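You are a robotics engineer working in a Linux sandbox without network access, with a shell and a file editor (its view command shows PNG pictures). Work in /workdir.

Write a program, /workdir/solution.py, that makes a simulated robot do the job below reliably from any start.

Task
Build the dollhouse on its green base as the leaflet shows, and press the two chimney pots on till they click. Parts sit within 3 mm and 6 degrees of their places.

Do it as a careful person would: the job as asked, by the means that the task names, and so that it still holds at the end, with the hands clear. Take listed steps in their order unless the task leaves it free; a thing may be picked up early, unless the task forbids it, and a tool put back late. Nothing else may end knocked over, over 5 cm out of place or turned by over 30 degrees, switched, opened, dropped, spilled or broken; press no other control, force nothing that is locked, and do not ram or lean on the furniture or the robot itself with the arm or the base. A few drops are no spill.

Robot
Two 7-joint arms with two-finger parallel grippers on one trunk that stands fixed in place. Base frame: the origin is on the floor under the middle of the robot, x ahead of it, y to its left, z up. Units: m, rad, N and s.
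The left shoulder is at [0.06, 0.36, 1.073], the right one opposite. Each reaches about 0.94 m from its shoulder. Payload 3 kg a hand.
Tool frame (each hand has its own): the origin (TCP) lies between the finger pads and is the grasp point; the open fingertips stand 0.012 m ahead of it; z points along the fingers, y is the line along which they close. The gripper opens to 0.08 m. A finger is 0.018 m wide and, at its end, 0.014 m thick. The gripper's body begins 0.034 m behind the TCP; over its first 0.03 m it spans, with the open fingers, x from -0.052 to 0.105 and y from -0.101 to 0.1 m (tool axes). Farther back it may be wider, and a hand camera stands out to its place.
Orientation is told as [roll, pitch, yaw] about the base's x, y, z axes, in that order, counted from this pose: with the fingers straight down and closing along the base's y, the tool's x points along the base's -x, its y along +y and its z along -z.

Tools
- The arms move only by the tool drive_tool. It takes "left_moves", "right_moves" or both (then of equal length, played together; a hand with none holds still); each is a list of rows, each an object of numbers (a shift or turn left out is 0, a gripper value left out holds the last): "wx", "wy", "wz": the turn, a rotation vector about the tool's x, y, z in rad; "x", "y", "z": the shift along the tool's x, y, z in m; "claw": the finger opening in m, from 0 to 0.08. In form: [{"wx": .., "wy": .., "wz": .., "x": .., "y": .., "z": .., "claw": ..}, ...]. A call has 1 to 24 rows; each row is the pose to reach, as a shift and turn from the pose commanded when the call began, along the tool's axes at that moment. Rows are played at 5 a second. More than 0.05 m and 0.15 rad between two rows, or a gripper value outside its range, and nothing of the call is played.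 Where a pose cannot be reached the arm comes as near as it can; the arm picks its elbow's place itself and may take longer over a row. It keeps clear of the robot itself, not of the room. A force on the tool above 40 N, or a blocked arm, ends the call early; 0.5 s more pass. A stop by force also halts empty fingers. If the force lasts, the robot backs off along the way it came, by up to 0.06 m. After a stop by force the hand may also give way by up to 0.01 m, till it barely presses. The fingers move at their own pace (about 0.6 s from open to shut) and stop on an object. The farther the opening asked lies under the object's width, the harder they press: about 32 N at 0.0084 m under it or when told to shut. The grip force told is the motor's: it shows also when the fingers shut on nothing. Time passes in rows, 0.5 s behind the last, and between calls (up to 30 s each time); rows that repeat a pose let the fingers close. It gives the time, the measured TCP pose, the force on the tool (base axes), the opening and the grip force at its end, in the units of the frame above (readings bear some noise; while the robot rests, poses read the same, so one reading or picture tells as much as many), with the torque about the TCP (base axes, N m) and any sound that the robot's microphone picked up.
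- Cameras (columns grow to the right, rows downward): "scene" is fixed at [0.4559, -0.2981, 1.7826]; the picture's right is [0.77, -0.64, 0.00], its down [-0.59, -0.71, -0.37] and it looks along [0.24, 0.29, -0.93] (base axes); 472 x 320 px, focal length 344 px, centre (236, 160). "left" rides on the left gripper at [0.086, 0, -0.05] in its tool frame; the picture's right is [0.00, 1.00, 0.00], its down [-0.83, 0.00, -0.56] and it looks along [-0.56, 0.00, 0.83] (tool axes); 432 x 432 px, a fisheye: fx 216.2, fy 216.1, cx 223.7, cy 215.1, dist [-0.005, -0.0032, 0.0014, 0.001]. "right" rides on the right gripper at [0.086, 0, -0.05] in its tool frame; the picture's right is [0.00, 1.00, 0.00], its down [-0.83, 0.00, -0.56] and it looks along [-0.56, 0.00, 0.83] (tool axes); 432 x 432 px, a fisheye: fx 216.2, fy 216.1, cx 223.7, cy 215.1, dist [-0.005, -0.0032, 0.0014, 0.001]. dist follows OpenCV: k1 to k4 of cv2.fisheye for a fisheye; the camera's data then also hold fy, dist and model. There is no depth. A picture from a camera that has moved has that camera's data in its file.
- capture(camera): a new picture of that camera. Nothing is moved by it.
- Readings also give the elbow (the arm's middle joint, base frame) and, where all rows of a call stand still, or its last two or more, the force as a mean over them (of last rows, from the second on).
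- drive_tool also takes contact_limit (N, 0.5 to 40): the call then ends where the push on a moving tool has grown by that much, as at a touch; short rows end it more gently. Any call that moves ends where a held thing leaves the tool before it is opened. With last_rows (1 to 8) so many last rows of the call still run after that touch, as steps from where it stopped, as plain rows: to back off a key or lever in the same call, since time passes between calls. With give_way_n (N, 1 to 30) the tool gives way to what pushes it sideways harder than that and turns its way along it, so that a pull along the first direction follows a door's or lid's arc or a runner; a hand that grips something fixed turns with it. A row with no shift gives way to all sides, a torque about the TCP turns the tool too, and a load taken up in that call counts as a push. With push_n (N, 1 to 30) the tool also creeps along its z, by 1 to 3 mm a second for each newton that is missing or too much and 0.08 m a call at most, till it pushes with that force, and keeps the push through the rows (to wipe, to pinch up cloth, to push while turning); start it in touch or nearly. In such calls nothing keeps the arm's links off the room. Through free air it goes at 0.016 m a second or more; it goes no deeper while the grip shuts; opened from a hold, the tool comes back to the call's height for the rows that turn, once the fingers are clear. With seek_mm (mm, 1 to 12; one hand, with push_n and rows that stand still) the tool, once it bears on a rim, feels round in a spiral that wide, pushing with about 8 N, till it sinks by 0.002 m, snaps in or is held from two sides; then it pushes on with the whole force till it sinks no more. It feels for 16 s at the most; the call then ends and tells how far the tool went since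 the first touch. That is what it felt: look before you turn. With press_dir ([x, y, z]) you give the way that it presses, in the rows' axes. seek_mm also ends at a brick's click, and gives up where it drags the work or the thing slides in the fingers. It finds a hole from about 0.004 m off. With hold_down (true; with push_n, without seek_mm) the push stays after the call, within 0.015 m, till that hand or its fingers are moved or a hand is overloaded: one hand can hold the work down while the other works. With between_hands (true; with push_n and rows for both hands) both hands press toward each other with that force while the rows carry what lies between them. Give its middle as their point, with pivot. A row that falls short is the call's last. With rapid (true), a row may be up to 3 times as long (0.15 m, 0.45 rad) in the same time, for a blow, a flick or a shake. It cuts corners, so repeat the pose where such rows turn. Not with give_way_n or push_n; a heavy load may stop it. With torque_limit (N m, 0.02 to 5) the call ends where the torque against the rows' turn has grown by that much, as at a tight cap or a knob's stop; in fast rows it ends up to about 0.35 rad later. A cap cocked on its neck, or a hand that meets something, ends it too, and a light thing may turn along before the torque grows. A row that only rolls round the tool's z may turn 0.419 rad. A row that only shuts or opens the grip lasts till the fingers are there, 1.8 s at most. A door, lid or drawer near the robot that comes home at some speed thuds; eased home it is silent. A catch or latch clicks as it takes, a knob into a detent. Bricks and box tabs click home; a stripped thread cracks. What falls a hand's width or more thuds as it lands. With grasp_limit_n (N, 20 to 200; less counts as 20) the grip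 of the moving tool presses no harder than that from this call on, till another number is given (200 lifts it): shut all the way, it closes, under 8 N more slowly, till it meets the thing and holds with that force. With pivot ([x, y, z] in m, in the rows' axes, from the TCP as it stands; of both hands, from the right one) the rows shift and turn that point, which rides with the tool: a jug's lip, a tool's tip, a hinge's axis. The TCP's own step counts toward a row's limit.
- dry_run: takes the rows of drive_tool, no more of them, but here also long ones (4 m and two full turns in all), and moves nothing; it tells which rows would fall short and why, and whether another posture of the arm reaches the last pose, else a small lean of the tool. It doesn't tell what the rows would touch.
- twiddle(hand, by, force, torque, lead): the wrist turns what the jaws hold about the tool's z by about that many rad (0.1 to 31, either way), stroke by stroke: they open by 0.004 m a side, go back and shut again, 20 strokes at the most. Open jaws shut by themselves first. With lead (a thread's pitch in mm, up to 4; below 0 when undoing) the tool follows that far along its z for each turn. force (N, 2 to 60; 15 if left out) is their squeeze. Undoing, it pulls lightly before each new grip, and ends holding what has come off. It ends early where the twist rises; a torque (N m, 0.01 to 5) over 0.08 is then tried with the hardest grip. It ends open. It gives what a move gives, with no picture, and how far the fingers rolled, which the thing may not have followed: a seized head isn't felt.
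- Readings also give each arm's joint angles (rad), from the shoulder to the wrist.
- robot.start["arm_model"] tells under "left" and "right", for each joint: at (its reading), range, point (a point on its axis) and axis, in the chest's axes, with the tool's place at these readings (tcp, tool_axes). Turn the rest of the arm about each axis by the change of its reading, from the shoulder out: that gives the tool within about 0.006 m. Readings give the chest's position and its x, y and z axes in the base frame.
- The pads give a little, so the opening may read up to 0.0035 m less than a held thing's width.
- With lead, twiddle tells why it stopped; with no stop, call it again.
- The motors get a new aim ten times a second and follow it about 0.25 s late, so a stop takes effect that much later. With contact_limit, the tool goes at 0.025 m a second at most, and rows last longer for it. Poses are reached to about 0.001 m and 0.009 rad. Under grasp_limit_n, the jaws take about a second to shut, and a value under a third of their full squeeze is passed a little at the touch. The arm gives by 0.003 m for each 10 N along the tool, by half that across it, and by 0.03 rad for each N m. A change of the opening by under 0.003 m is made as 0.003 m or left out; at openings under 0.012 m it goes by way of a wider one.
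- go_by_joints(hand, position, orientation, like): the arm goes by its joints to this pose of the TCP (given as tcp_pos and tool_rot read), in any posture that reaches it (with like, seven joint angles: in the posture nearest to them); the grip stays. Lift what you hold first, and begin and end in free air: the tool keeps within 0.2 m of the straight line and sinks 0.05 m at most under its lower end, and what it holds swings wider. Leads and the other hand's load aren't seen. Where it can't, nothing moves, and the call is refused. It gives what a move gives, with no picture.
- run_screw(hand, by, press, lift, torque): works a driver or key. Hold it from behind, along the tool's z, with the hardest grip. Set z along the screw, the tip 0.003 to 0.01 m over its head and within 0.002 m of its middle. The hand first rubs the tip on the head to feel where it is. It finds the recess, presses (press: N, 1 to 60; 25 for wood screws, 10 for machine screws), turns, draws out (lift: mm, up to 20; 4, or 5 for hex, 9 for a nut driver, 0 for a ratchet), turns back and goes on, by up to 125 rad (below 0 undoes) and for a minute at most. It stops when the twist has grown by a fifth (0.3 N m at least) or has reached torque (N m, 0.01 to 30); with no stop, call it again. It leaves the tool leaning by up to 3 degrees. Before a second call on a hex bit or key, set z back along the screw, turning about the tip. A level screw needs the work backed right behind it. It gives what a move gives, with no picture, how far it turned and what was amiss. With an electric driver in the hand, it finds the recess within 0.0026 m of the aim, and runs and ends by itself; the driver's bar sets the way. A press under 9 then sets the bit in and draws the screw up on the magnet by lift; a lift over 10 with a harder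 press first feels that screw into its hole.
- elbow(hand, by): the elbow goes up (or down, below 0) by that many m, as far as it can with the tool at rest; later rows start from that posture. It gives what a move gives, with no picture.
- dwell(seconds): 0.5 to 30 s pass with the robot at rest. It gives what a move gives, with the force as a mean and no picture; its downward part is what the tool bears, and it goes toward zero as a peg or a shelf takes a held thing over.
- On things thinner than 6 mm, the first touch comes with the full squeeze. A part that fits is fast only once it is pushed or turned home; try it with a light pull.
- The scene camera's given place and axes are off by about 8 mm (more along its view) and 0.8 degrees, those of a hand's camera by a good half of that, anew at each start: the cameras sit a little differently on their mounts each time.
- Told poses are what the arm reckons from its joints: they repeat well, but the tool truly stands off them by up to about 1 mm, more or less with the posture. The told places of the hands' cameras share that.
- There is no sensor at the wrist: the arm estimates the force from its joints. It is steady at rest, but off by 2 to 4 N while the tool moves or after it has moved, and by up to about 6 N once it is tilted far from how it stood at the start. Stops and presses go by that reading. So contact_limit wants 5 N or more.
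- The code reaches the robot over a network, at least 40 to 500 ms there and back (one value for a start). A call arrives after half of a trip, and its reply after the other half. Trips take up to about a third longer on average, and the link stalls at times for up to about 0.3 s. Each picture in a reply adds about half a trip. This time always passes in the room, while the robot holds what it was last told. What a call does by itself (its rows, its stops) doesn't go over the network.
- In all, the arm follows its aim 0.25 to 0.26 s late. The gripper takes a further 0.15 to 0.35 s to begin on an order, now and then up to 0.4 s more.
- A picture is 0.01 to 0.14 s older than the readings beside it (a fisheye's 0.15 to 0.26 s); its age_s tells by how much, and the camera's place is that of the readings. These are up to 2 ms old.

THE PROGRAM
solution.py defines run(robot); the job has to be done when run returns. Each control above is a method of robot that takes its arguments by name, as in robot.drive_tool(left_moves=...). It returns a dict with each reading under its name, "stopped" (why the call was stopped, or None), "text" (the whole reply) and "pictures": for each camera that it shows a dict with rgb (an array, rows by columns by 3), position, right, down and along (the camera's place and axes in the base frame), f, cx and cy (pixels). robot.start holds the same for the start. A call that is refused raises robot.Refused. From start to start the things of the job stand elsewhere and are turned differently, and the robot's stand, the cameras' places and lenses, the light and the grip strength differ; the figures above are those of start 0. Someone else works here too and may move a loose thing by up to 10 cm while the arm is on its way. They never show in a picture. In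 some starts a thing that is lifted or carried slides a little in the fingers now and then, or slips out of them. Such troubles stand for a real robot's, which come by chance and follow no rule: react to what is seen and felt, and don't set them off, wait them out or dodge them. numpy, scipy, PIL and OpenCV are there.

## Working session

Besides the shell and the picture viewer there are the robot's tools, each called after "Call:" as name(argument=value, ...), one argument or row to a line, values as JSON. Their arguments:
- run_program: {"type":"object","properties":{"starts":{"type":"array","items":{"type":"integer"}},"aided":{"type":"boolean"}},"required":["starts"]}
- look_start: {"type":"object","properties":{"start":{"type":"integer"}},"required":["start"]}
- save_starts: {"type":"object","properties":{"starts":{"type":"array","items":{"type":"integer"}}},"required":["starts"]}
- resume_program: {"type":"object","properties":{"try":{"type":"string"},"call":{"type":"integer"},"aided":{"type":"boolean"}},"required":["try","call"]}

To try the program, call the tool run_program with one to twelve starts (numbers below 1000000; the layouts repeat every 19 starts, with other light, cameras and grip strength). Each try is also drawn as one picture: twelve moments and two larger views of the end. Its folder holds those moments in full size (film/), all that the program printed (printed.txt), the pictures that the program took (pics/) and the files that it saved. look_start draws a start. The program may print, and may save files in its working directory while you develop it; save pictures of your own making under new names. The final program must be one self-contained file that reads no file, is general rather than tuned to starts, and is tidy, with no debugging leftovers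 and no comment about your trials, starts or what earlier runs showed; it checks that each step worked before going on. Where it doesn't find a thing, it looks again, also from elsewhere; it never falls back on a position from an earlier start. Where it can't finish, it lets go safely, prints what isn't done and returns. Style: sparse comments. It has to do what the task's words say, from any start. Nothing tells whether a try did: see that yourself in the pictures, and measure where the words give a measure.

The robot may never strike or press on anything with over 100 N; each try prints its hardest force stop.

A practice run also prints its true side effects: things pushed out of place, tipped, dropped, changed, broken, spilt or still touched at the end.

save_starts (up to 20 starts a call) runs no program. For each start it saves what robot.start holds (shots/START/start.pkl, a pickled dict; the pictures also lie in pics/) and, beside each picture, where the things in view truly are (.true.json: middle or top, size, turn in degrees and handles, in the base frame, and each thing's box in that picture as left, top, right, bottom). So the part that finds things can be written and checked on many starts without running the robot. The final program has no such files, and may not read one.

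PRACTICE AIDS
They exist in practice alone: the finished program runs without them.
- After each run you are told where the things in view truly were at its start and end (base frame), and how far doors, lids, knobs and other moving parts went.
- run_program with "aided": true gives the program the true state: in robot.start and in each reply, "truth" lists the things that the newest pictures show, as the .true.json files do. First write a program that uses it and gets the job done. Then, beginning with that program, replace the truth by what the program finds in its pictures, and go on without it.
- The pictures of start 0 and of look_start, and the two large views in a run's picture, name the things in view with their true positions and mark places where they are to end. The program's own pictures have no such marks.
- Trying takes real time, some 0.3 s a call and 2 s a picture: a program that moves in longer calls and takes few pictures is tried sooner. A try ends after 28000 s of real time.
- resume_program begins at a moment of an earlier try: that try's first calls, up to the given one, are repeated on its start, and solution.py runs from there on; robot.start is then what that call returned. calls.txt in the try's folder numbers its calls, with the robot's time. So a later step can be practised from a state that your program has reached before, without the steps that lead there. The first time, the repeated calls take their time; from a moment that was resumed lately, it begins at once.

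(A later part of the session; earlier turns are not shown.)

```bash
cd /workdir && cat src/d_scene.py src/d_stray.py
```

```text
# ---------------------------------------------------------------- finding the things

WORK_AREA = ((0.54, 0.99), (-0.60, 0.50))
ON_TABLE = (0.02, 0.02, 0.0004, 0.002, 0.002, 0.15)


class Trouble(Exception):
    pass


class Scene:
    """All known things. Parts ride on their racks, in a hand or on the house's base."""

    def __init__(self):
        def thing(name, shape, height, *layers):
            body = Body(name, shape, flat(0, 0, TABLE + height * MM))
            body.level, body.layers = body.T[2, 3], layers
            return body

        def rider(name, shape, rack, x=0, y=0, z=0):
            return Body(name, shape, frame(np.array([x, y, z]) * MM), rack)

        self.base = thing('base', BASE, 0, ('green', 17))
        self.floors = [thing('floor', FLOOR, 18, ('wood', 8)) for _ in range(2)]
        self.roof = thing('roof', ROOF, 18, ('slate', 3), ('brick', 55))
        self.pots = [thing('chimney pot', POT, 0, ('clay', 17)) for _ in range(2)]
        holder = thing('stair holder', STAIR_HOLDER, 14, ('red', 8), ('red', 52))
        long_rack = thing('long rack', LONG_RACK, 14, ('pink', 66), ('white', 32))
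        short_rack = thing('short rack', SHORT_RACK, 14, ('yellow', 67), ('blue', 67))
        self.stairs = rider('staircase', STAIRS, holder)
        self.door_wall = rider('door wall', DOOR_WALL, long_rack)
        self.window_wall = rider('window wall', WINDOW_WALL, long_rack, y=50)
        self.door = rider('door', DOOR, long_rack, -102, -63.3, -6)
        self.windows = [rider('window', WINDOW, long_rack, x, -63.3, -6) for x in (102, 34, -34)]
        self.side_walls = [rider('side wall', SIDE_WALL, short_rack, x) for x in (95, 19, -19, -95)]
        self.inner_walls = [rider('inner wall', INNER_WALL, short_rack, x) for x in (57, -57)]
        self.loose = [self.base, *self.floors, self.roof, long_rack, short_rack, holder, *self.pots]
        self.riders = [self.stairs, self.door_wall, self.window_wall, self.door, *self.windows,
                       *self.side_walls, *self.inner_walls]
        self.world = []

    def group(self, body):
        return [b for b in self.loose + self.riders if b.rides_on(body)]

    def marks(self, body):
        """The parts of a group that tell its pose; racks are too faint and inserts sit loosely."""
        vague = ('brown', 'white') if body is self.base else ('brown',)
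        return [b for b in self.group(body) if b.shape.solids[0].colour not in vague]

    def find(self, body, views, area=WORK_AREA, blurs=(5, 2.5, 1.3), least=0.5):
        """Searches the views for a thing that stands on the table."""
        group, before = self.group(body), body.T
        others = [b for b in self.world if b not in group]
        found = []

        def taken():
            return any(outline_gap(body, body.T, b) < -0.012 for b in others if not b.carrier)

        for pose, score in candidates(body, body.layers, views, group, area, 12):
            body.T = flat(*pose[:3, 3], self.upright_yaw(body, yaw_of(pose)))
            if taken() or score < 0.1 or len(found) == 4 or (found and score < 0.65 * found[0][2]):
                continue
            middle = pose[None, :3, 3]
            near = sorted(views, key=lambda v: norm(v.project(middle)[0] - v.centre) / 400 + norm(v.T[:3, 3] - middle))[:4]
            errors = [v.error for v in near]
            share, count = support(fit(near, [Free(body, ON_TABLE)], others + group, blurs, self.marks(body)))
            for v, error in zip(near, errors):
                v.error = error
            found.append((share * (count > 12) * (not taken()), body.T, score))
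        note('find', body.name, [(round(float(a), 2), round(float(c), 2)) for a, b, c in found])  # DEV
        share, body.T, _ = max(found, key=lambda f: f[0], default=(0, before, 0))
        if share < least:
            body.T = before
            return False
        self.world = others + group
        return True

    @staticmethod
    def upright_yaw(body, yaw):
        """Of a symmetric thing's two headings, the one with its back away from the robot."""
        return yaw - np.pi * (np.sin(yaw) > 0) if body.shape in (ROOF, SHORT_RACK) else yaw

    def read_survey(self, views):
        """Calibrates the cameras on the big flat things and finds the rest; gives what is missing."""
        self.world = []
        for body in self.loose[:3]:
            self.find(body, views, blurs=(8, 4, 2), least=0.2)
        if self.world:
            self.calibrate(views, (8, 5, 3))
        self.world = []
        missing = [body.name for body in self.loose if not self.find(body, views)]
        if not missing:
            self.calibrate(views, (2, 1))
        return missing

    def calibrate(self, views, blurs):
        things = [b for b in self.loose if b in self.world]
        return fit(views, [Free(b, ON_TABLE) for b in things], self.world, blurs,
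                   [b for thing in things for b in self.marks(thing)], calibrate=True)


def balance(arm, views):
    """Sets a camera's tint from the green of the base."""
    tones = np.vstack([v.tones[40:270, 60:380].reshape(-1, 3) for v in views])
    green = tones[(tones[:, 0] < -0.03) & (tones[:, 1] < -0.35) & (tones[:, 2] > 4.2)]
    if len(green) > 1500:
        arm.tint = np.median(green, axis=0) - BASE_GREEN


# ---------------------------------------------------------------- finding a part that has fallen

CELL = 3 * MM
TUMBLED = (0.008, 0.008, 0.008, 0.2, 0.2, 0.2)
RANDOM = np.random.default_rng(0)
RIGHT_ANGLES = Rotation.create_group('O').as_matrix()


def evidence(part, views, world, points):
    """How surely the part's colours show at the points with no known thing to account for them."""
    colours = {s.colour for s in part.shape.solids} - {'wood'} or {'wood'}
    total, count = np.zeros(len(points)), np.zeros(len(points))
    for view in views:
        height, width = view.rgb.shape[:2]
        pixels = np.dstack(np.meshgrid(np.arange(0.5, width, 2), np.arange(0.5, height, 2)))
        reach, _, _, colour, _ = view.cast(view.rays(pixels.reshape(-1, 2)), world)
        reach, colour = (cv2.resize(np.float32(v).reshape(pixels.shape[:2]), (width, height), interpolation=cv2.INTER_NEAREST)
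                         for v in (np.minimum(reach, 2), colour))
        known = np.max([cv2.dilate(np.float32(colour == k), np.ones((5, 5))) * view.map(NAMES[int(k)]) * (k > 1)
                        for k in np.unique(colour)], axis=0)
        own = cv2.dilate(np.max([view.map(c) for c in colours], axis=0), np.ones((2, 2)))
        at = view.project(points)
        visible = view.shows(at) & (norm(points - view.T[:3, 3], axis=1) < sample(reach, at) + CELL)
        total += visible * np.log(sample(np.float32(np.minimum(own, 1 - 0.7 * known) + 0.05), at))
        count += visible
    values = np.exp((total + 0.7 * np.log(0.15)) / (count + 0.7))
    for body in world:
        near = np.flatnonzero(norm(points - apply(body.T, body.shape.middle), axis=1) < body.shape.radius)
        for some in np.array_split(near, len(near) // 20000 + 1):
            values[some[body.distance(points[some]) < -1.5 * MM]] = -0.3
    return np.where(points[:, 2] < TABLE - 1.5 * MM, -0.3, values)


def guesses(part, views, world, spot, count):
    """Poses at which the part fills the most evidence, by many climbs from random beginnings."""
    shape, low, size = part.shape, np.r_[spot - 0.21, TABLE - 0.006], (140, 140, 90)
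    points = low + CELL * np.indices(size).reshape(3, -1).T
    grid = evidence(part, views, world, points)
    cloud = RANDOM.uniform(shape.low - 0.012, shape.high + 0.012, (20000, 3))
    depth = shape.distance(cloud)
    inner, outer = (cloud[k][:n] - shape.middle for k, n in ((depth < 0, 90), ((depth > 0.005) & (depth < 0.01), 40)))

    def score(R, p):
        a, b = (grid[np.ravel_multi_index(np.int32((cloud @ R.as_matrix().transpose(0, 2, 1) + p[:, None] - low) / CELL + 0.5).T,
                                          size, mode='clip')] for cloud in (inner, outer))
        return a.mean(0) - 0.35 * np.maximum(b, 0).mean(0)

    odds = np.maximum(grid, 0) ** 5
    p, R = points[RANDOM.choice(len(points), 6000, p=odds / odds.sum())], Rotation.random(6000, RANDOM)
    best = score(R, p)
    for scale in np.geomspace(1, 0.08, 70):
        q = p + RANDOM.normal(0, scale * (0.004 + shape.radius / 6), p.shape)
        Q = Rotation.from_rotvec(RANDOM.normal(0, 0.4 * scale, p.shape)) * R
        new = score(Q, q)
        keep = np.argsort(-np.maximum(new, best))[:int(len(p) * 0.965)]
        keep += len(p) * (new > best)[keep]
        p, R, best = np.vstack([p, q])[keep], Rotation.concatenate([R, Q])[keep], np.r_[best, new][keep]
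    poses, spread = [], inner[:30]
    while len(poses) < count and best.max() > 0.15:
        k = best.argmax()
        poses.append(frame(p[k], R[k].as_matrix()) @ frame(-shape.middle))
        note('   guess %.2f' % best[k], p[k].round(3), R[k].as_matrix()[2].round(1))  # DEV
        places = np.einsum('nij,mj->nmi', R.as_matrix(), spread) + p[:, None]
        best[np.maximum(shape.distance(apply(inv(poses[-1]), places.reshape(-1, 3))), 0).reshape(len(p), -1).mean(1) < 2.5 * MM] = 0
    return poses


def flips(shape):
    """The turns after which a shape fills about the same space."""
    turns = [frame(shape.middle) @ frame(R=R) @ frame(-shape.middle) for R in RIGHT_ANGLES]
    cloud = RANDOM.uniform(shape.low, shape.high, (2000, 3))
    cloud = cloud[shape.distance(cloud) < 0]
    return [T for T in turns if (shape.distance(apply(T, cloud)) < 3 * MM).mean() > 0.75]


def resting(part, T, others):
    points = apply(T, part.shape.points)
    return points[:, 2].min() < TABLE + 0.025 or gap(points, others) < 0.012


def track_down(part, views, world, spot):
    """Fits a part that may lie anyhow near the spot; False if it is not to be seen."""
    others, turns, before = [b for b in world if b is not part], flips(part.shape), part.T
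    seeds = [T @ turn for T in guesses(part, views, others, spot, 5) if resting(part, T, others) for turn in turns]
    best_fit(views, Free(part, TUMBLED), [before] + seeds, others + [part], (5, 2.5, 1.3))
    share = best_fit(views, Free(part, TUMBLED), [part.T @ turn for turn in turns], others + [part], (3, 1.5, 1.2))
    note('  track', part.name, '%.2f' % share, apply(part.T, part.shape.middle).round(3), 'up', part.T[2, :3].round(2))  # DEV
    if share < 0.58 or not resting(part, part.T, others):
        part.T = before
        return False
    alike = turns if part.shape is WINDOW else symmetries(part.shape)
    part.T = max((part.T @ turn for turn in alike), key=lambda T: np.trace(T[:3, :3] @ before[:3, :3].T))
    if part.shape is POT and abs(part.T[2, 2]) < 0.8:
        part.T = part.T @ flat(0, 0, 0, np.arctan2(-part.T[2, 0], part.T[2, 1]))
    return True


def find_top(view, window, world):
    """Only a window's top has no groove. Notes the shading of the sides in view and turns the model to suit."""
    eye, middle = view.T[:3, 3], frame(WINDOW.middle)
    poses = [window.T @ middle @ frame(R=rot((0, k * np.pi / 2, 0))) @ inv(middle) for k in range(4)]
    for k, T in enumerate(poses):
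        points = apply(T, lattice((-13, 13), (-6.4, 6.4), (40, 40), step=0.81))
        pixels = view.project(points)
        clear = view.shows(pixels) & (view.cast(unit(points - eye), world)[0] > norm(points - eye, axis=1) - MM)
        lines = pixels.reshape(-1, 17, 2)[clear.reshape(-1, 17).all(1)]
        if len(lines) > 10 and T[:3, 2] @ unit(eye - points[0]) > 0.45 and norm(lines[0, 0] - lines[0, -1]) > 13:
            shade = np.log(sample(view.rgb, lines).sum(2).mean(0) + 1)
            window.grooves[k] = (filled(shade) - shade).mean()
            DEV['txt'] += ['groove %d %.2f' % (k, window.grooves[k])]  # DEV
    k = np.argmin(window.grooves + [0, 0.002, 0.001, 0.002])
    if k:
        window.T, window.grooves, window.failed_holds = poses[k], np.roll(window.grooves, -k), []
        DEV['txt'] += ['TURNED %d' % k]  # DEV
```

```bash
cd /workdir && cat src/e_plan.py src/f_arm.py
```

```text
# ---------------------------------------------------------------- planning

DOWN = np.diag([-1.0, 1.0, -1.0])
WRIST_REACH = 0.718


def hand_axes(heading, lean=(0, 0)):
    """The camera stands out toward the heading; the fingers lean toward lean, by its length."""
    return rot([lean[1], -lean[0], 0]) @ rot((heading + np.pi) * UP) @ DOWN


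PALM = np.vstack([lattice((-21, 21), (-102, 102), (-34, -34))]
                 + [lattice((-x, x), (-102, 102), (z, z), step=7) for x, z in ((25, -48), (28, -68), (32, -95))]
                 + [lattice((-52, -30), (-22, 22), (-85, -48), step=8), lattice((68, 105), (-17, 17), (-72, -36), step=8),
                    lattice((30, 68), (-10, 10), (-62, -62), step=8), lattice((-45, 45), (-45, 45), (-170, -110), step=15)])
HULL = np.vstack([PALM[::5], lattice((-9, 9), (-54, 54), (12, 12), step=18)])
WRIST = unit(lattice((-1, 1), (-1, 1), (-1, 0), step=0.3)) * 0.065


def finger_points(opening):
    one = np.vstack([lattice((-9, 9), (0, y), (z, z), step=5) for y, z in
                     ((14, 12), (14, 6), (14, 0), (14, -6), (17, -12), (21, -19), (24, -26))]) + [0, opening / 2, 0]
    return np.vstack([one, one * [1, -1, 1]])


def hand_shape(opening):
    """The fingers with a margin and the palm, to mask them in pictures."""
    outline = ((-0.3, 13.5), (16, 13.5), (27, -25), (27, -36), (-0.3, -36))
    return Shape([Solid('other', [(x, s * (opening / MM / 2 + y), z) for x in (-11, 11) for y, z in outline])
                  for s in SIDES] + [box('other', (-21, 21), (-102, 102), (-120, -34))])


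def wrist_of(shoulder, T):
    flange = T[:3, 3] - 0.207 * T[:3, 2]
    out = flange - shoulder
    return flange - 0.088 * unit(out - T[:3, 2] * (out @ T[:3, 2]))


def stretch(arm, T):
    return norm(wrist_of(arm.shoulder, T) - arm.shoulder)


def within_reach(arm, T):
    """The pose, drawn in toward the shoulder if the arm is too short for it."""
    out = wrist_of(arm.shoulder, T) - arm.shoulder
    excess = norm(out[:2]) - np.sqrt(WRIST_REACH ** 2 - out[2] ** 2)
    return shifted(T, -max(excess, 0) * unit(out * [1, 1, 0]))


def forearm_of(out):
    """The forearm's line with the elbow up, for a wrist that stands so far out from the shoulder."""
    side = unit(np.array([-out[1], out[0], 0]))
    return rot(side * (np.arccos(min((0.0476 + out @ out) / (0.7856 * norm(out)), 1)) + 0.21)) @ unit(out), side


def wrist_bend(arm, T):
    """How far the hand hangs down from the forearm's line; near zero the wrist may flip over."""
    forearm, side = forearm_of(wrist_of(arm.shoulder, T) - arm.shoulder)
    return np.arctan2(np.cross(forearm, T[:3, 2]) @ side, forearm @ T[:3, 2]) + abs(T[:3, 2] @ side)


def wrist_strain(arm, T):
    """A cost that grows as the wrist's joints near their limits, for a hand that may point anywhere."""
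    z, out = T[:3, 2], wrist_of(arm.shoulder, T) - arm.shoulder
    for _ in range(3):
        forearm, side = forearm_of(out)
        across = unit(forearm - z * (forearm @ z))
        out = T[:3, 3] - 0.207 * z - 0.088 * across - arm.shoulder
    heading = arm.split(T)[3] - np.arctan2(out[1], out[0])
    twist = heading + wrap(np.arctan2(across @ T[:3, 1], across @ T[:3, 0]) - heading) - arm.easy_heading
    roll, bend = np.arctan2(z @ side, z @ np.cross(side, forearm)), np.arccos(forearm @ z)
    return strain(arm, T) + 6 * (max(abs(roll) - 1.5, 0) + max(0.6 - bend, 0) + max(abs(twist) - 1.8, 0))


def gap(points, bodies):
    """The least distance of the points from the bodies, counted up to 3 cm."""
    least = 0.03
    for body in bodies:
        local, shape = apply(inv(body.T), points), body.shape
        local = local[((local > shape.low - least) & (local < shape.high + least)).all(1)]
        if len(local):
            least = min(least, shape.distance(local).min())
    return least


def hand_gap(arm, T, opening, part, world):
    others = [b for b in world if b is not part]
    bulk = np.vstack([apply(T, PALM), wrist_of(arm.shoulder, T) + WRIST])
    fingers = apply(T, finger_points(opening))
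    return min(gap(bulk, others) - 2 * MM, gap(fingers, others), fingers[:, 2].min() - TABLE, bulk[:, 2].min() - TABLE)


class Grasp:
    """A hand pose on a part, the part's width there and the play to come and go with (mm)."""

    def __init__(self, pose, width, play, cost, turn=0.0):
        self.pose, self.approach = pose, flat(*pose[:3, 3], turn) @ frame(R=pose[:3, :3])
        self.width, self.opening, self.cost = width * MM, min((width + play) * MM, 0.08), cost


def from_above(point, heading, lean, width, play, cost=0.0, turn=0.0):
    pose = frame(np.array(point) * MM, hand_axes(np.radians(heading), np.radians(lean)))
    return Grasp(pose, width, play, cost + norm(np.radians(lean)) ** 2 * 4 + abs(turn) / 4, np.radians(turn))


@functools.lru_cache(None)
def grasps_for(shape):
    """The grasps with which a part can be set into the house."""
    leans = range(0, 65, 5)
    if shape is STAIRS:
        return [from_above((0, y, z), 90, (0, a), 26, 22 + abs(turn), k / 4, turn)
                for a in leans for turn in (0, -12, 12, -22, 22)
                for k, (y, z) in enumerate(((19, 50), (13, 42), (5, 33), (-4, 24), (-8, 30)))]
    if shape in (DOOR_WALL, WINDOW_WALL):
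        return [from_above((0, 2, 60), 90, (0, a), 59, 14, abs(a - 20) / 30) for a in leans]
    if shape in (DOOR, WINDOW):
        return [from_above((0, 0, shape.high[2] / MM - 1), 90, (0, a), 44, 14, abs(a - 20) / 30) for a in range(0, 45, 3)]
    if shape in (SIDE_WALL, INNER_WALL):
        return [from_above((0, y, 61), 90, (0, a), 8, 14, abs(y + 8) / 20 + abs(a - 15) / 30)
                for a in leans for y in (-8, -16, -24, -32)]
    if shape is FLOOR:
        return ([from_above((27, -35.85, 11), 0, (-a, 0), 36.3, 13) for a in (0, 5, 10, 15, -5, -10, -15)]
                + [from_above((71, y, 12 if a else 11), 90, (0, a), 58, 13, 2) for y in (3, -4) for a in (0, 10, 20, 30)])
    if shape is ROOF:
        return ([from_above((0, 0, 61.5), 90, (0, a), 60, 12, abs(a - 20) / 30) for a in leans[:8]]
                + [from_above((0, 0, 58), 180, (-a, 0), 8, 14, 3) for a in leans[:5]])
    return [from_above((0, 0, z), 0, (a, 0), 16, 20, abs(a - 20) / 30 + cost) for a in leans for z, cost in ((19, 0), (26, 4))]


def strain(arm, T):
    """A cost that grows as the arm straightens or its wrist nears a limit."""
    reach, heading = stretch(arm, T), arm.split(T)[3]
    out = T[:3, 3] - arm.shoulder
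    twist = abs(heading - np.arctan2(out[1], out[0]) - arm.easy_heading)
    if reach > WRIST_REACH or twist > 2.4:
        return np.inf
    return (max(reach - 0.685, 0) / 0.012) ** 2 + 4 * max(twist - 1.9, 0) + 6 * max(0.3 - wrist_bend(arm, T), 0)


def tightness(room):
    return (max(0.006 - room, 0) / 0.002) ** 2 + 20 * (room < 0.5 * MM) if room > -1.5 * MM else np.inf


Plan = collections.namedtuple('Plan', 'cost grasp hold')
NO_PLAN = Plan(np.inf, None, None)


def cheapest(plans, extra, enough=1000):
    """The plan that is best once an extra cost is added, which is slow to reckon."""
    found = [NO_PLAN]
    for cost, grasp, hold in sorted(plans, key=lambda p: p[0]):
        if cost >= min(p.cost for p in found) or len(found) > enough:
            break
        cost += extra(grasp, hold)
        found += [Plan(cost, grasp, hold)] * bool(cost < np.inf)
    return min(found, key=lambda p: p.cost)


def repeat_cost(part, hold):
    """A cost for holds that are like those which have failed."""
    cosines = [(hold * failed)[:3, :2].sum(0) for failed in part.failed_holds if norm((hold - failed)[:3, 3]) < 0.015]
    return sum(20 * (max(x, 0) ** 4 + y ** 4) for x, y in cosines)


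def facing(arm, part, seat):
    """A round part's seat is turned so that a grasp's lean points away from the shoulder."""
    out = seat[:3, 3] - arm.shoulder
    return flat(*seat[:3, 3], np.arctan2(out[1], out[0])) if part is POT else seat


def holds_for(part):
    """Each grasp with its cost and its hand pose on the part, for each way round that the part may go."""
    spins = symmetries(part.shape)
    if part.shape is ROOF or not (part.stray or part.shape is POT):
        spins = spins[:1]
    return [(grasp.cost, grasp, spin @ grasp.approach) for grasp in grasps_for(part.shape) for spin in spins]


def plan_grasp(arm, part, goal, world):
    """The best grasp that is in reach and in the clear both at the part and where it is let go."""
    goal = facing(arm, part.shape, goal)

    def crowding(grasp, hold):
        return tightness(min(gap(apply(hold, PALM), [Body('', part.shape)]),
                             *(hand_gap(arm, T, grasp.opening, part, world) for T in (part.T @ hold, goal @ grasp.pose))))

    return cheapest([(cost + repeat_cost(part, hold) + strain(arm, part.T @ hold) + strain(arm, goal @ grasp.pose), grasp, hold)
                     for cost, grasp, hold in holds_for(part) if (part.T @ hold)[2, 2] < -0.4], crowding)


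def outlook(arm, spot, eye):
    """A hand pose that shows the spot from about the eye's place."""
    out, heading = unit((spot - arm.shoulder) * [1, 1, 0]), arm.split(arm.T)[3]

    def option(back, turn, lean):
        T = arm.viewpoint(eye - back * out, turn, lean * out[:2])
        sight = unit(spot - eye + back * out) @ T[:3, :3] @ unit(np.array([-0.35, 0, 1]))
        return strain(arm, T) + 40 * back - 30 * sight + 12 * max(0.45 - wrist_bend(arm, T), 0) + abs(turn - heading) / 2, T

    return min(itertools.starmap(option, itertools.product(
        (0, 0.03, 0.06, 0.1, 0.15, 0.22, 0.3), arm.easy_heading + np.arange(-2.4, 2.5, 0.4), np.arange(0, 0.7, 0.15))),
        key=lambda o: o[0])[1]


def outline_gap(body, T, other):
    """The gap between the footprints of a body at pose T and another body."""
    corners = [apply(pose, [(x, y, 0) for x in (s.low[0], s.high[0]) for y in (s.low[1], s.high[1])])[:, :2]
               for pose, s in ((T, body.shape), (other.T, other.shape))]
    a, b = (c @ np.hstack([T[:2, :2], other.T[:2, :2]]) for c in corners)
    return max((a.min(0) - b.max(0)).max(), (b.min(0) - a.max(0)).max())


def site_strain(left, right, T):
    """How far the arms have to stretch for the farthest steps with the base at T."""
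    reaches = [stretch(left, T @ frame((0.048, 0.046, 0.104), hand_axes(np.pi / 2, (0, 0.5)))),
               stretch(left, T @ frame((0, 0.048, 0.078), hand_axes(np.pi / 2, (0, 0.5)))),
               stretch(left, T @ frame((0.091, -0.028, 0.08), hand_axes(np.pi / 2, (0, 0.5)))),
               stretch(right, T @ frame((0.027, -0.036, 0.1), hand_axes(0))) - 0.01,
               stretch(right, facing(right, POT, T @ frame((-0.068, 0, 0.25))) @ frame(R=hand_axes(0, (0.5, 0))))]
    return np.log(np.exp(np.array(reaches) / 0.005).sum()) * 0.005


def plan_site(left, right, base, world):
    """Poses that slide the base to where both arms reach all of the house and the floors stay free."""
    others = [b for b in world if not b.carrier and b is not base]
    palms = [apply(b.T @ grasps_for(FLOOR)[0].pose, PALM) for b in others if b.shape is FLOOR]
    palms = np.vstack([np.zeros((1, 3))] + [p[p[:, 2] < TABLE + 0.1] for p in palms])

    def cost(T):
        room = min(outline_gap(base, T, b) for b in others)
        walls = [Body('', SIDE_WALL, T @ frame((x, -0.004, 0.018))) for x in (-0.091, 0, 0.091)]
        return (max(site_strain(left, right, T), 0.665) + 0.05 * norm(T[:2, 3] - base.T[:2, 3])
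                + 0.02 * abs(wrap(yaw_of(T) - yaw_of(base.T))) + 3 * max(0.006 - room, 0)
                + 3 * max(0.009 - gap(palms, walls), 0) + max(-2.0 - yaw_of(T), 0))

    path, least = [base.T], cost(base.T)
    steps = [s for s in itertools.product((-2 * MM, 0, 2 * MM), (-2 * MM, 0, 2 * MM), (-0.015, 0, 0.015)) if any(s)]
    while True:
        T = path[-1]
        options = [flat(T[0, 3] + dx, T[1, 3] + dy, T[2, 3], yaw_of(T) + turn) for dx, dy, turn in steps]
        costs = [cost(option) for option in options]
        if min(costs) > least - 1e-5:
            return path
        path, least = path + [options[np.argmin(costs)]], min(costs)


# ---------------------------------------------------------------- turning a fallen part in two hands

MEETING = np.array([0.62, 0.0, 1.08])
TURNS = Rotation.random(4000, RANDOM).as_matrix()
# closing axis, width, and the places (xs, ys, zs) between pairs of faces
SHORT_PINCHES = [(0, 8, [0], (-37, -18, 18, 37), (8, 35, 62)), (2, 70, [0], (-15, 15), [35])]
LONG_PINCHES = [(1, 8, (-80, -20, 20, 80), [0], (8, 62)), (0, 59, [0], [0], (46, 60)),
                (2, 70, (-18, 18), [0], [35]), (2, 30, [48], [0], [15])]
PINCHES = {
    SIDE_WALL: SHORT_PINCHES, INNER_WALL: SHORT_PINCHES, DOOR_WALL: LONG_PINCHES, WINDOW_WALL: LONG_PINCHES,
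    WINDOW: [(0, 44, [0], [0], (3, 18, 33)), (1, 15, (-14, 0, 14), [0], (4, 32)), (2, 44, (-12, 12), [0], [18])],
    DOOR: [(0, 44, [0], [0], (5, 28, 51)), (1, 15, (-14, 0, 14), [0], (4, 28, 52)), (2, 64, (-12, 12), [0], [28])],
    STAIRS: [(0, 26, [0], (-18, 0, 22), [9]), (0, 26, [0], [22], (30, 52)), (1, 63, [0], [0], [3]),
             (2, 69, [0], [30], [34.5]), (2, 39.4, [0], [-7], [19.7])],
    FLOOR: [(2, 9, (-45, 0, 60), (-42, 42), [4.5]), (1, 36.3, [27], [-35.85], [4.5]), (1, 22.2, [27], [42.9], [4.5]),
            (0, 58, [71], [7], [4.5])],
    ROOF: [(0, 60, [0], [0], [55]), (1, 8, (-20, 0, 20), [0], [55]), (1, 22, (-68, 68), [0], [51])],
    POT: [(0, 16, [0], [0], (-1, 4, 12))],
}


@functools.lru_cache(None)
def pinches(shape, step, depths, slack=0):
    """Grasps from all sides, more or less deep. With slack the fingers come askew and turn the part as they shut."""
    grasps, part = [], [Body('', shape)]
    skews = [slack * unit(np.array([x, 0, z])) for x in (-1, 0, 1) for z in (-1, 0, 1) if bool(x or z) == bool(slack)]
    for axis, width, *places in PINCHES[shape]:
        pads = np.array(list(itertools.product((0.5 - width / 2, width / 2 - 0.5), (-4, 0, 4), (-6, 0, 6))))[:, [1, 0, 2]] * MM
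        for point, side, angle, back in itertools.product(itertools.product(*places), SIDES, range(0, 360, step), depths):
            y = side * np.eye(3)[axis]
            z = rot(np.radians(angle) * y) @ np.roll(y, 1)
            pose = frame((point - back * z) * MM, np.column_stack([np.cross(y, z), y, z]))
            grasp = Grasp(pose, width, 16 + 35 * slack, back / 3 + 40 * norm(pose[:3, 3] - shape.middle))
            if (shape.distance(apply(pose, pads)).reshape(2, -1).min(1).max() < 0.2 * MM
                    and gap(apply(pose, finger_points(grasp.width + 2 * MM)), part) > 0.8 * MM
                    and gap(apply(pose, PALM), part) > 4 * MM):
                grasps += [(grasp.cost, grasp, pose @ frame(R=rot(skew))) for skew in skews]
    return grasps


def endings(arm, part, goal, world):
    """The best holds with which the arm could set the part at the goal."""
    goal = facing(arm, part.shape, goal)
    costs = {grasp: strain(arm, goal @ grasp.pose) + tightness(hand_gap(arm, goal @ grasp.pose, grasp.opening, part, world))
             for grasp in grasps_for(part.shape)}
    plans = [(cost + costs[grasp], grasp, hold) for cost, grasp, hold in holds_for(part)
             if costs[grasp] < 25 and np.allclose(grasp.approach, grasp.pose)]
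    return sorted(plans, key=lambda p: p[0])[:400 if part.shape is POT else 30]


def hands_gap(A, opening_a, B, opening_b):
    (fingers_a, palm_a), (fingers_b, palm_b) = ((apply(T, finger_points(opening)), apply(T, PALM))
                                                for T, opening in ((A, opening_a), (B, opening_b)))
    return min(cKDTree(a).query(b, distance_upper_bound=0.03)[0].min() - margin for a, b, margin in (
        (fingers_a, fingers_b, 2 * MM), (fingers_a, palm_b, 7 * MM), (palm_a, fingers_b, 7 * MM), (palm_a, palm_b, 14 * MM)))


def meetings(giver, held, taker, hold):
    """Poses of the part for a hand-over with their costs, the best first."""
    hands = ((giver, held), (taker, hold))
    askew = sum(1 - TURNS @ pose[:3, 2] @ unit(np.array([0.3, -0.7 * arm.sign, -0.65])) for arm, pose in hands)
    poses = [(askew[k], frame(MEETING, TURNS[k]) @ frame(-held[:3, 3])) for k in np.argsort(askew)[:60]]
    return sorted(((8 * cost + sum(wrist_strain(arm, T @ pose) for arm, pose in hands), T) for cost, T in poses), key=lambda m: m[0])


def plan_handover(part, giver, held, opening, taker, options, onward=lambda grasp: 0):
    """The best of the taker's holds while the giver has its own."""
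    def meeting(grasp, hold):
        room = hands_gap(held, opening, hold, grasp.opening) if held[:3, 2] @ hold[:3, 2] < 0.5 else 0
        if room < 1.5 * MM:
            return np.inf
        return max(0.008 - room, 0) / MM + max(meetings(giver, held, taker, hold)[0][0] - 3, 0) + onward(grasp)

    return cheapest([(cost + repeat_cost(part, hold), grasp, hold) for cost, grasp, hold in options], meeting, 4)


def plan_pinch(arm, part, world, slack, onward):
    """The best way for the arm to take up a part as it lies."""
    def crowding(grasp, hold):
        room = np.inf
        for up in (0, 0.012, 0.03):
            room = min(room, hand_gap(arm, shifted(part.T @ hold, up * UP), grasp.opening, None, world))
            if room < -0.5 * MM:
                return np.inf
        return tightness(room + 2 * MM) + onward(grasp)

    return cheapest([(cost + 30 * slack + repeat_cost(part, hold) + strain(arm, T) + 6 * (1 + T[2, 2]), grasp, hold)
                     for cost, grasp, hold in pinches(part.shape, 15, (0, 5, 9, 13, 17), slack)
                     for T in [part.T @ hold] if T[2, 2] < -0.45], crowding, 25)


def plan_rest(arm, part, world):
    """A hand pose that lays the load low on a flat top, clear of other things."""
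    held, shape, plans = inv(part.T) @ arm.T, part.shape, []
    tops = [b for b in world if b.shape in (FLOOR, LONG_RACK, SHORT_RACK) and not (b.carrier or b.stray)]
    for top, x, yaw, R in itertools.product(tops, (-0.06, -0.03, 0, 0.03, 0.06), np.arange(3) * np.pi / 6, RIGHT_ANGLES):
        spot, height = apply(top.T, (x, 0, top.shape.high[2])), -((shape.corners - shape.middle) @ R[2]).min()
        T = flat(*spot + (height + MM) * UP, yaw) @ frame(R=R) @ frame(-shape.middle) @ held
        if T[2, 2] < -0.3:
            plans.append((100 * height + 6 * T[2, 2] + 20 * norm(spot[:2] - MEETING[:2]) + strain(arm, T), top, T))

    def crowding(top, T):
        room = gap(apply(T @ inv(held), shape.points), [b for b in world if b not in (top, part)])
        return tightness(min(room, hand_gap(arm, T, arm.grasp.opening, part, world))) - room / 0.005 + 6

    return cheapest(plans, crowding, 20).hold


# ---------------------------------------------------------------- the arms

class Dropped(Exception):
    pass


def rows_for(start, path, **grip):
    return [dict(zip(('x', 'y', 'z', 'wx', 'wy', 'wz'), twist_between(start, T).tolist()), **grip) for T in path]


class Arm:
    def __init__(self, robot, side):
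        self.robot, self.side = robot, side
        self.sign = 1 if side == 'left' else -1
        self.shoulder = np.array([0.06, 0.36 * self.sign, 1.073])
        self.easy_heading = 1.9 if side == 'left' else -1.6
        self.mount_error, self.tint = np.zeros(6), np.zeros(3)
        self.load, self.grasp, self.hold = None, None, Body('hold', None, carrier=self)
        self.clicked = self.short = False
        self.read(robot.start)
        self.easy_joints = self.joints

    def read(self, reply):
        position, angles, force, self.width, self.joints = (
            reply[f'{self.side}_{name}'] for name in ('tcp_pos', 'tool_rot', 'contact_force', 'width', 'joint angles'))
        self.T = frame(position, Rotation.from_euler('xyz', angles).as_matrix() @ DOWN)
        self.force, self.text = np.array(force), reply.get('text', '')
        self.listen(reply)
        trace(self, reply)  # DEV

    def listen(self, reply):
        sounds = [line for line in reply.get('text', '').splitlines() if line.startswith('heard')]
        self.clicked |= any('snap' in sound or 'click' in sound for sound in sounds)

    def split(self, T):
        """A pose as place, heading and lean."""
        z = T[:3, 2]
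        lean = unit(z[:2]) * np.arccos(np.clip(-z[2], -1, 1))
        heading = yaw_of(rot([-lean[1], lean[0], 0]) @ T[:3, :3])
        return np.r_[T[:3, 3], wrap(heading - self.easy_heading) + self.easy_heading, lean]

    def path(self, goals, speed):
        path, a = [], self.split(self.T)
        for b in map(self.split, goals):
            count = np.ceil(max(norm(b[:3] - a[:3]) / (speed / 5), norm(b[3:] - a[3:]) / min(speed, 0.11), 1))
            path += [within_reach(self, frame(c[:3], hand_axes(c[3], c[4:]))) for c in np.linspace(a, b, int(count) + 1)[1:]]
            a = b
        return path

    def can_follow(self, *goals):
        path = self.path(goals, 0.2)
        rows = rows_for(self.T, path[::-(len(path) // 24 + 1)][::-1])
        reply = self.robot.dry_run(**{f'{self.side}_moves': rows})
        note('  dry', self.side, reply['text'][:150])  # DEV
        return 'would fall short' not in reply['text']

    def move(self, *goals, speed=0.2, claw=None, rest=1, **limits):
        """Goes through the goals in straight lines; False if it was stopped or fell short."""
        path, start, grip = self.path(goals, speed), self.T, {} if claw is None else {'claw': float(claw)}
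        path += path[-1:] * rest
        for k in range(0, len(path), 24):
            piece = path[k:k + 24]
            stopped = self.drive(rows_for(start, piece, **grip), **limits)
            start = piece[-1]
            self.short = not stopped and 'out of reach' in self.text and not near_pose(self.T, start, 4 * MM, 0.04)
            if stopped or self.short:
                return False
        return True

    def drive(self, rows, **limits):
        reply = self.robot.drive_tool(**{f'{self.side}_moves': rows}, **limits)
        self.read(reply)
        if self.load and (self.width < self.grip_width - 4 * MM or 'left the tool' in str(reply['stopped'])):
            raise Dropped(self)
        return reply['stopped']

    def creep(self, *goals):
        """Goes slowly till it touches something; a touch counts once it is felt a second time."""
        return any(self.move(*way, speed=0.025, contact_limit=8) for way in (goals, goals[-1:]))

    def rise(self, by, **options):
        return self.move(shifted(self.T, by * UP), **options)

    def set_fingers(self, opening):
        self.drive([{'claw': float(opening)}] * 4)

    def let_go(self):
        self.load = None
        self.set_fingers(self.grasp.opening)

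    def is_wound(self):
        return abs(self.joints[4]) > 2.4 or abs(self.joints[0]) > 2.0

    def unwind(self):
        """Brings the arm back to its usual posture, high above the table."""
        note('  UNWIND', self.joints)  # DEV
        self.rise(np.clip(1.1 - self.T[2, 3], 0.02, 0.15))
        for x, turn in ((0.6, 0), (0.66, 0), (0.55, 0.9), (0.66, -0.9), (0.6, 0)):
            goal = frame((x, 0.28 * self.sign, 1.1), hand_axes(self.easy_heading / 2 + turn))
            if not self.is_wound() and self.move(goal) and not self.is_wound():
                return
            with contextlib.suppress(self.robot.Refused):
                angles = Rotation.from_matrix(goal[:3, :3] @ DOWN).as_euler('xyz')
                self.read(self.robot.go_by_joints(hand=self.side, position=goal[:3, 3].tolist(),
                                                  orientation=angles.tolist(), like=list(self.easy_joints)))
                note('  BY JOINTS', x, self.joints)  # DEV

    def body(self):
        return Body('hand', hand_shape(self.width), self.T)

    def look(self):
        reply = self.robot.capture(camera=self.side)
        self.listen(reply)
        trace(self, reply)  # DEV
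        return View(reply['pictures'][self.side], self, self.body())

    def viewpoint(self, eye, heading, lean=(0, 0)):
        R = hand_axes(heading, lean)
        return frame(eye - R @ MOUNT[:3, 3], R)
```

```bash
cd /workdir && sed -n 1,290p src/g_task.py
```

```text
# ---------------------------------------------------------------- building

SURVEY = [((0.60, 0.41), np.pi, 0), ((0.60, 0.25), np.pi, 0), ((0.58, 0.06), np.pi - 0.3, 0), ((0.70, 0.18), np.pi / 2, 0),
          ((0.74, 0.03), -0.3, 0.36), ((0.79, 0.23), 0, 0.4), ((0.80, 0.41), 0, 0.4)]
AROUND = [((0.05, 0), (0, 0.11), (-0.12, 0), (0, -0.11)), ((0.1, -0.16), (-0.1, -0.16), (-0.1, 0.16), (0.1, 0.16))]
SETTLED = (0.006, 0.006, 0.0007, 0.003, 0.003, 0.05)
SEATED = (0.002, 0.002, 0.002, 0.02, 0.02, 0.02)
SLIDES = np.array([1, 0, 1, 0, 1, 0])
NEW_HOLD, KNOWN_HOLD = (0.0015, 0.0005, 0.001, 0.004, 0.012, 0.005), (0.0004, 0.0005, 0.0003, 0.004, 0.002, 0.005)
SLID_HOLD = (0.006, 0.0005, 0.006, 0.004, 0.2, 0.005)
PROBES = 1.4 * MM * np.array([(0, 0), (0, 0), (0, 1), (0, -1), (1, 0), (-1, 0), (0, 2), (0, -2),
                              (1, 1), (-1, -1), (1, -1), (-1, 1), (2, 0), (-2, 0)])


def mm(x, y, z):
    return frame(np.array([x, y, z]) * MM)


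def root_of(body):
    return root_of(body.carrier) if body.carrier else body


def middle_of(body):
    return apply(body.T, body.shape.middle)


def levelled(body):
    return flat(*body.T[:2, 3], body.level, yaw_of(body.T))


def misfit(body, T):
    """How far the body's corners are from where pose T would put them."""
    return norm(apply(body.T, body.shape.corners) - apply(T, body.shape.corners), axis=1).max()


def between_pads(T):
    """What is left of a deviation in the tool's frame once the pads have centred the part."""
    return twisted(np.eye(4), twist_between(np.eye(4), T) * SLIDES)


def backed(T, by):
    return T @ frame((0, 0, -by))


class Step:
    """One of the parts goes to a seat on the base. It slides in by entry and is let go early by so much (mm)."""

    def __init__(self, arm, parts, seat, entry=8, early=0):
        self.arm, self.parts, self.seat = arm, parts, mm(*seat)
        self.entry, self.early = entry * MM, early * MM

    def free_parts(self):
        free = [part for part in self.parts if not part.seated]
        return [part for part in free if part.stray] or free


class Builder:
    def __init__(self, robot):
        self.robot = robot
        self.left, self.right = self.arms = left, right = Arm(robot, 'left'), Arm(robot, 'right')
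        self.scene = scene = Scene()
        self.base = scene.base
        near, middle, far = ([window] for window in scene.windows)
        ground = [Step(left, [scene.door_wall], (0, 46, 18)), Step(left, [scene.door], (-48, 46, 28), 64, 17),
                  Step(left, near, (48, 46, 48), 44, 17)]
        upper = [Step(left, [scene.window_wall], (0, 46, 97)), Step(left, far, (-48, 46, 127), 44, 17),
                 Step(left, middle, (48, 46, 127), 44, 17)]
        self.steps = [Step(right, [scene.stairs], (27, -2, 18))]
        for z, back in ((18, ground), (97, upper)):
            self.steps += back + [Step(left, scene.side_walls, (x, -4, z)) for x in (91, -91)]
            self.steps += [Step(left, scene.inner_walls, (0, -4, z)), Step(right, scene.floors, (0, 0, z + 70), 7)]
        self.steps += [Step(right, [scene.roof], (0, -4, 176))] + [Step(right, scene.pots, (x, -4, 233.3), 10) for x in (-68, 68)]

    def other(self, arm):
        return self.left if arm is self.right else self.right

    def build(self):
        if resume(self): self.survey = lambda: None  # DEV
        self.survey()
        while self.steps:
            checkpoint(self)  # DEV
            step = self.steps[0]
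            if step.parts[0].shape is DOOR_WALL and self.will_bar(self.scene.windows[0]):
                self.set_aside(self.scene.windows[0], 18)
            if step.early and not step.parts[0].stray and self.choose(step)[2] is NO_PLAN:
                self.set_aside(step.parts[0], 18 if step.seat[2, 3] < 0.097 else 97)
            self.carry_out(step)
            self.steps.pop(0)
        for arm in self.arms:
            self.park(arm)

    def carry_out(self, step):
        for _ in range(12):
            try:
                arm = self.fetch(step)
                if arm and self.place(step, arm):
                    return
            except Dropped as drop:
                self.recover(*drop.args)
        raise Trouble(f'the {step.parts[0].name} could not be set')

    def will_bar(self, window):
        """Whether the door wall, once it stands, will keep the hand from a window in the rack."""
        house = [Body('', step.parts[0].shape, self.base.T @ step.seat) for step in self.steps[:2]]
        return min(gap(apply(window.T @ grasp.pose, PALM), house) for grasp in grasps_for(WINDOW)[4:9]) < 6 * MM

    def set_aside(self, part, level):
        """Stands a door or window in the empty room, where the hand can take it at any lean."""
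        self.carry_out(Step(self.left, [part], (-48, -20, level + 4), 0))

    def lay_down(self, arm):
        """Lays the load on a clear top, or else where it was taken from."""
        part, goal = arm.load, plan_rest(arm, arm.load, self.scene.world)
        if goal is None:
            goal = frame(apply(part.rest, part.shape.middle) - middle_of(part) + arm.T[:3, 3] - 0.05 * UP, arm.T[:3, :3])
        note('  LAY DOWN', goal[:3, 3].round(3), goal[:3, 2].round(2))  # DEV
        self.park(self.other(arm))
        self.travel(arm, shifted(goal, (self.clear_height(arm, goal) - goal[2, 3]) * UP))
        arm.creep(shifted(goal, -3 * MM * UP))
        arm.let_go()
        part.hand_to(None)
        part.stray = True
        arm.rise(0.05, speed=0.05)

    def start_over(self, arm):
        part = arm.load
        self.lay_down(arm)
        self.search(part, middle_of(part))

    def give_up(self):
        for arm in self.arms:
            with contextlib.suppress(Trouble, Dropped, self.robot.Refused):
                if arm.load:
                    self.lay_down(arm)
            arm.load = None
        for arm in self.arms:
            with contextlib.suppress(Trouble, self.robot.Refused):
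                arm.rise(0.03, speed=0.05)
                self.park(arm)

    # ---- getting about

    def clear_height(self, arm, T):
        """The TCP's height at which hand and load, turned as in pose T, pass over all that is near."""
        points, margin = apply(T, HULL), 0.032 if arm.load else 0.022
        if arm.load:
            points = np.vstack([points, apply(T @ inv(arm.T) @ arm.load.T, arm.load.shape.points)])
        lift = TABLE + 0.105 - points[:, 2].min()
        for body in self.scene.world:
            corners = apply(body.T, body.shape.corners)
            near = ((points > corners.min(0) - 0.035) & (points < corners.max(0) + 0.035))[:, :2].all(1)
            if body is not arm.load and near.any():
                lift = max(lift, corners[:, 2].max() + margin - points[near, 2].min())
        return T[2, 3] + lift

    def route(self, arm, goal):
        """Straight up, across no higher than need be, and straight down."""
        way = [arm.T] + arm.path([frame((*goal[:2, 3], arm.T[2, 3]), goal[:3, :3])], 0.17)
        need = np.pad([self.clear_height(arm, T) for T in way], 1, 'edge')
        need = np.maximum.reduce([need[:-2], need[1:-1], need[2:], np.linspace(arm.T[2, 3], goal[2, 3], len(way))])
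        way = [shifted(T, (z - T[2, 3]) * UP) for T, z in zip(way, filled(need))]
        return way[:1] + way + way[-1:] + [goal]

    def travel(self, arm, goal, claw=None):
        for k in range(3):
            arrived = arm.move(*self.route(arm, goal), claw=claw, rest=2)
            if not arrived and not arm.short:
                raise Trouble(f'the {arm.side} hand met something on its way')
            if arrived and (k or not arm.is_wound()):
                return
            arm.unwind()
        raise Trouble(f'the {arm.side} hand cannot reach its place')

    def park(self, arm):
        goal = frame((0.62 if arm.load else 0.48, 0.40 * arm.sign, 1.0), hand_axes(0.6 * arm.sign))
        if norm(arm.T[:3, 3] - goal[:3, 3]) > 0.02:
            self.travel(arm, goal)

    # ---- looking

    def survey(self):
        views = []
        for aside in ((0, 0, 0), (0.02, 0.07, -0.04)):
            for arm in self.arms:
                self.park(self.other(arm))
                for (x, y), heading, lean in SURVEY:
                    heading, eye = heading * arm.sign, np.add((x, y, 1.03), aside) * [1, arm.sign, 1]
                    self.travel(arm, arm.viewpoint(eye, heading, lean * np.array([np.cos(heading), np.sin(heading)])), 0.08)
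                    views.append(arm.look())
                    record('survey', views[-1], self)  # DEV
                balance(arm, [view for view in views if view.arm is arm])
            missing = self.scene.read_survey(views)
            if not missing:
                return
        raise Trouble('not found: ' + ', '.join(missing))

    def observe(self, arm, body, hold=KNOWN_HOLD, least=0.42):
        """Fits a thing, and the hand's load, to a new picture; gives the view if the thing is still there."""
        view, world = arm.look(), self.scene.world + [self.other(arm).body()]
        record('pre ' + body.name, view, self)  # DEV
        DEV['txt'] = []  # DEV
        if arm.load:
            self.fit_load(arm, view, hold)
        before, free = body.T, Free(body, SEATED) if body.stray else Free(body, SETTLED, levelled(body))
        share, _ = support(fit([view], [free], world, (5, 2.5, 1.3), self.scene.marks(body)))
        there = share > least and misfit(body, before) < 6 * MM
        DEV['txt'] = ['see', body.name, '%.2f/%d' % (share, _), fmt(twist_between(before, body.T))] + DEV['txt']  # DEV
        if not there:
            body.T = before
        elif body.stray and body.shape is WINDOW:
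            find_top(view, body, world)
        record('post', view, self)  # DEV
        note(*DEV['txt'])  # DEV
        return view if there else None

    def fit_load(self, arm, view, spread):
        """Follows the load in the fingers, also where it has slid down or swung."""
        hold, world = arm.hold, self.scene.world
        known = arm.T @ between_pads(hold.local)
        share, _ = support(fit([view], [Free(hold, spread, known)], world, (5, 2.5, 1.3), [arm.load]))
        DEV['txt'] += ['held %.2f/%d' % (share, _), fmt(twist_between(np.eye(4), arm.hold.local))]  # DEV
        if share < (0.66 if spread is NEW_HOLD else 0.5):
            steady = hold.T
            seeds = [shifted(known, -down * UP) @ frame(R=rot((0, swing, 0)))
                     for down in np.arange(0, 0.026, 0.006) for swing in (0, -0.25, 0.25, -0.5, 0.5)]
            if best_fit([view], Free(hold, SLID_HOLD), seeds, world, (8, 4, 2, 1.3), [arm.load]) < share + 0.11:
                hold.T = steady
            else: DEV['txt'] += ['SLID %.2f/%d' % support(fit([view], [Free(hold, SLID_HOLD)], world, (1.3,), [arm.load])), fmt(twist_between(np.eye(4), arm.hold.local))]  # DEV

    def look_around(self, spot, offsets):
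        """Pictures of a spot from above, set off along and across the nearer free arm."""
        arm = min(self.arms, key=lambda a: norm(spot - a.shoulder) + bool(a.load))
        self.park(self.other(arm))
        out, views = unit((spot - arm.shoulder) * [1, 1, 0]), []
        for along, across in offsets:
            goal = outlook(arm, spot, spot + along * out + across * np.cross(UP, out) + 0.22 * UP)
            self.travel(arm, shifted(goal, max(self.clear_height(arm, goal) - goal[2, 3], 0) * UP), 0.08)
            views.append(arm.look())
            record('around', views[-1], self)  # DEV
        return views

    def search(self, body, spot):
        """Looks for a thing that has been moved or has fallen."""
        (x, y, _), views = spot, []
        is_part = any(body in step.parts for step in self.steps)
        for offsets in AROUND:
            views += self.look_around(spot, offsets)
            if not (body.stray or body.carrier) and self.scene.find(body, views, ((x - 0.22, x + 0.22), (y - 0.22, y + 0.22)), least=0.55):
                note('  found', body.name, 'moved by', np.round((body.T[:2, 3] - [x, y]) / MM))  # DEV
                return
            if is_part and track_down(body, views, self.scene.world, spot[:2]):
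                body.hand_to(None)
                body.stray = True
                return
        raise Trouble(f'the {body.name} is not to be found')

    def recover(self, arm):
        part, arm.load = arm.load, None
        note('DROP', (self.scene.loose + self.scene.riders).index(part), part.name, 'hand', arm.T[:3, 3].round(3), 'rest', apply(part.rest, part.shape.middle).round(3))  # DEV
        fall = middle_of(part)
        below = [apply(b.T, b.shape.corners)[:, 2].max() for b in self.scene.world
                 if b is not part and norm(middle_of(b)[:2] - fall[:2]) < b.shape.radius]
        part.carrier, part.local, part.stray, part.grooves[:] = None, part.rest, True, FAINT_GROOVE
        arm.rise(0.04, speed=0.05)
        checkpoint(self, part, np.r_[fall[:2], max([TABLE + 0.03] + below)])  # DEV
        self.search(part, np.r_[fall[:2], max([TABLE + 0.03] + below)])

    # ---- picking

    def goal_of(self, step):
        return shifted(self.base.T @ step.seat, step.early * UP)

    def choose(self, step):
        """The arm and the part to go on with, and a grasp that serves from there to the seat."""
        options = []
        for k, part in enumerate(step.free_parts()):
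            for arm in self.arms if part.stray else [step.arm]:
                plan = plan_grasp(arm, part, self.goal_of(step), self.scene.world)
                order = 100 * part.T[0, 3] if part.shape is FLOOR else 3 * k
                options.append((plan.cost + order + 5 * (arm is not step.arm), arm, part, plan))
        return min(options, key=lambda o: o[0])[1:]

    def fetch(self, step):
        """Gets a part into a hand that can set it; gives that arm, or None after a miss."""
        arm, part, plan = self.choose(step)
        if plan.cost < 40 or (plan is not NO_PLAN and not part.stray):
            return arm if self.pick(arm, part, plan) else None
        ends = {a: endings(a, part, self.goal_of(step), self.scene.world) for a in self.arms}

        @functools.lru_cache(None)
```

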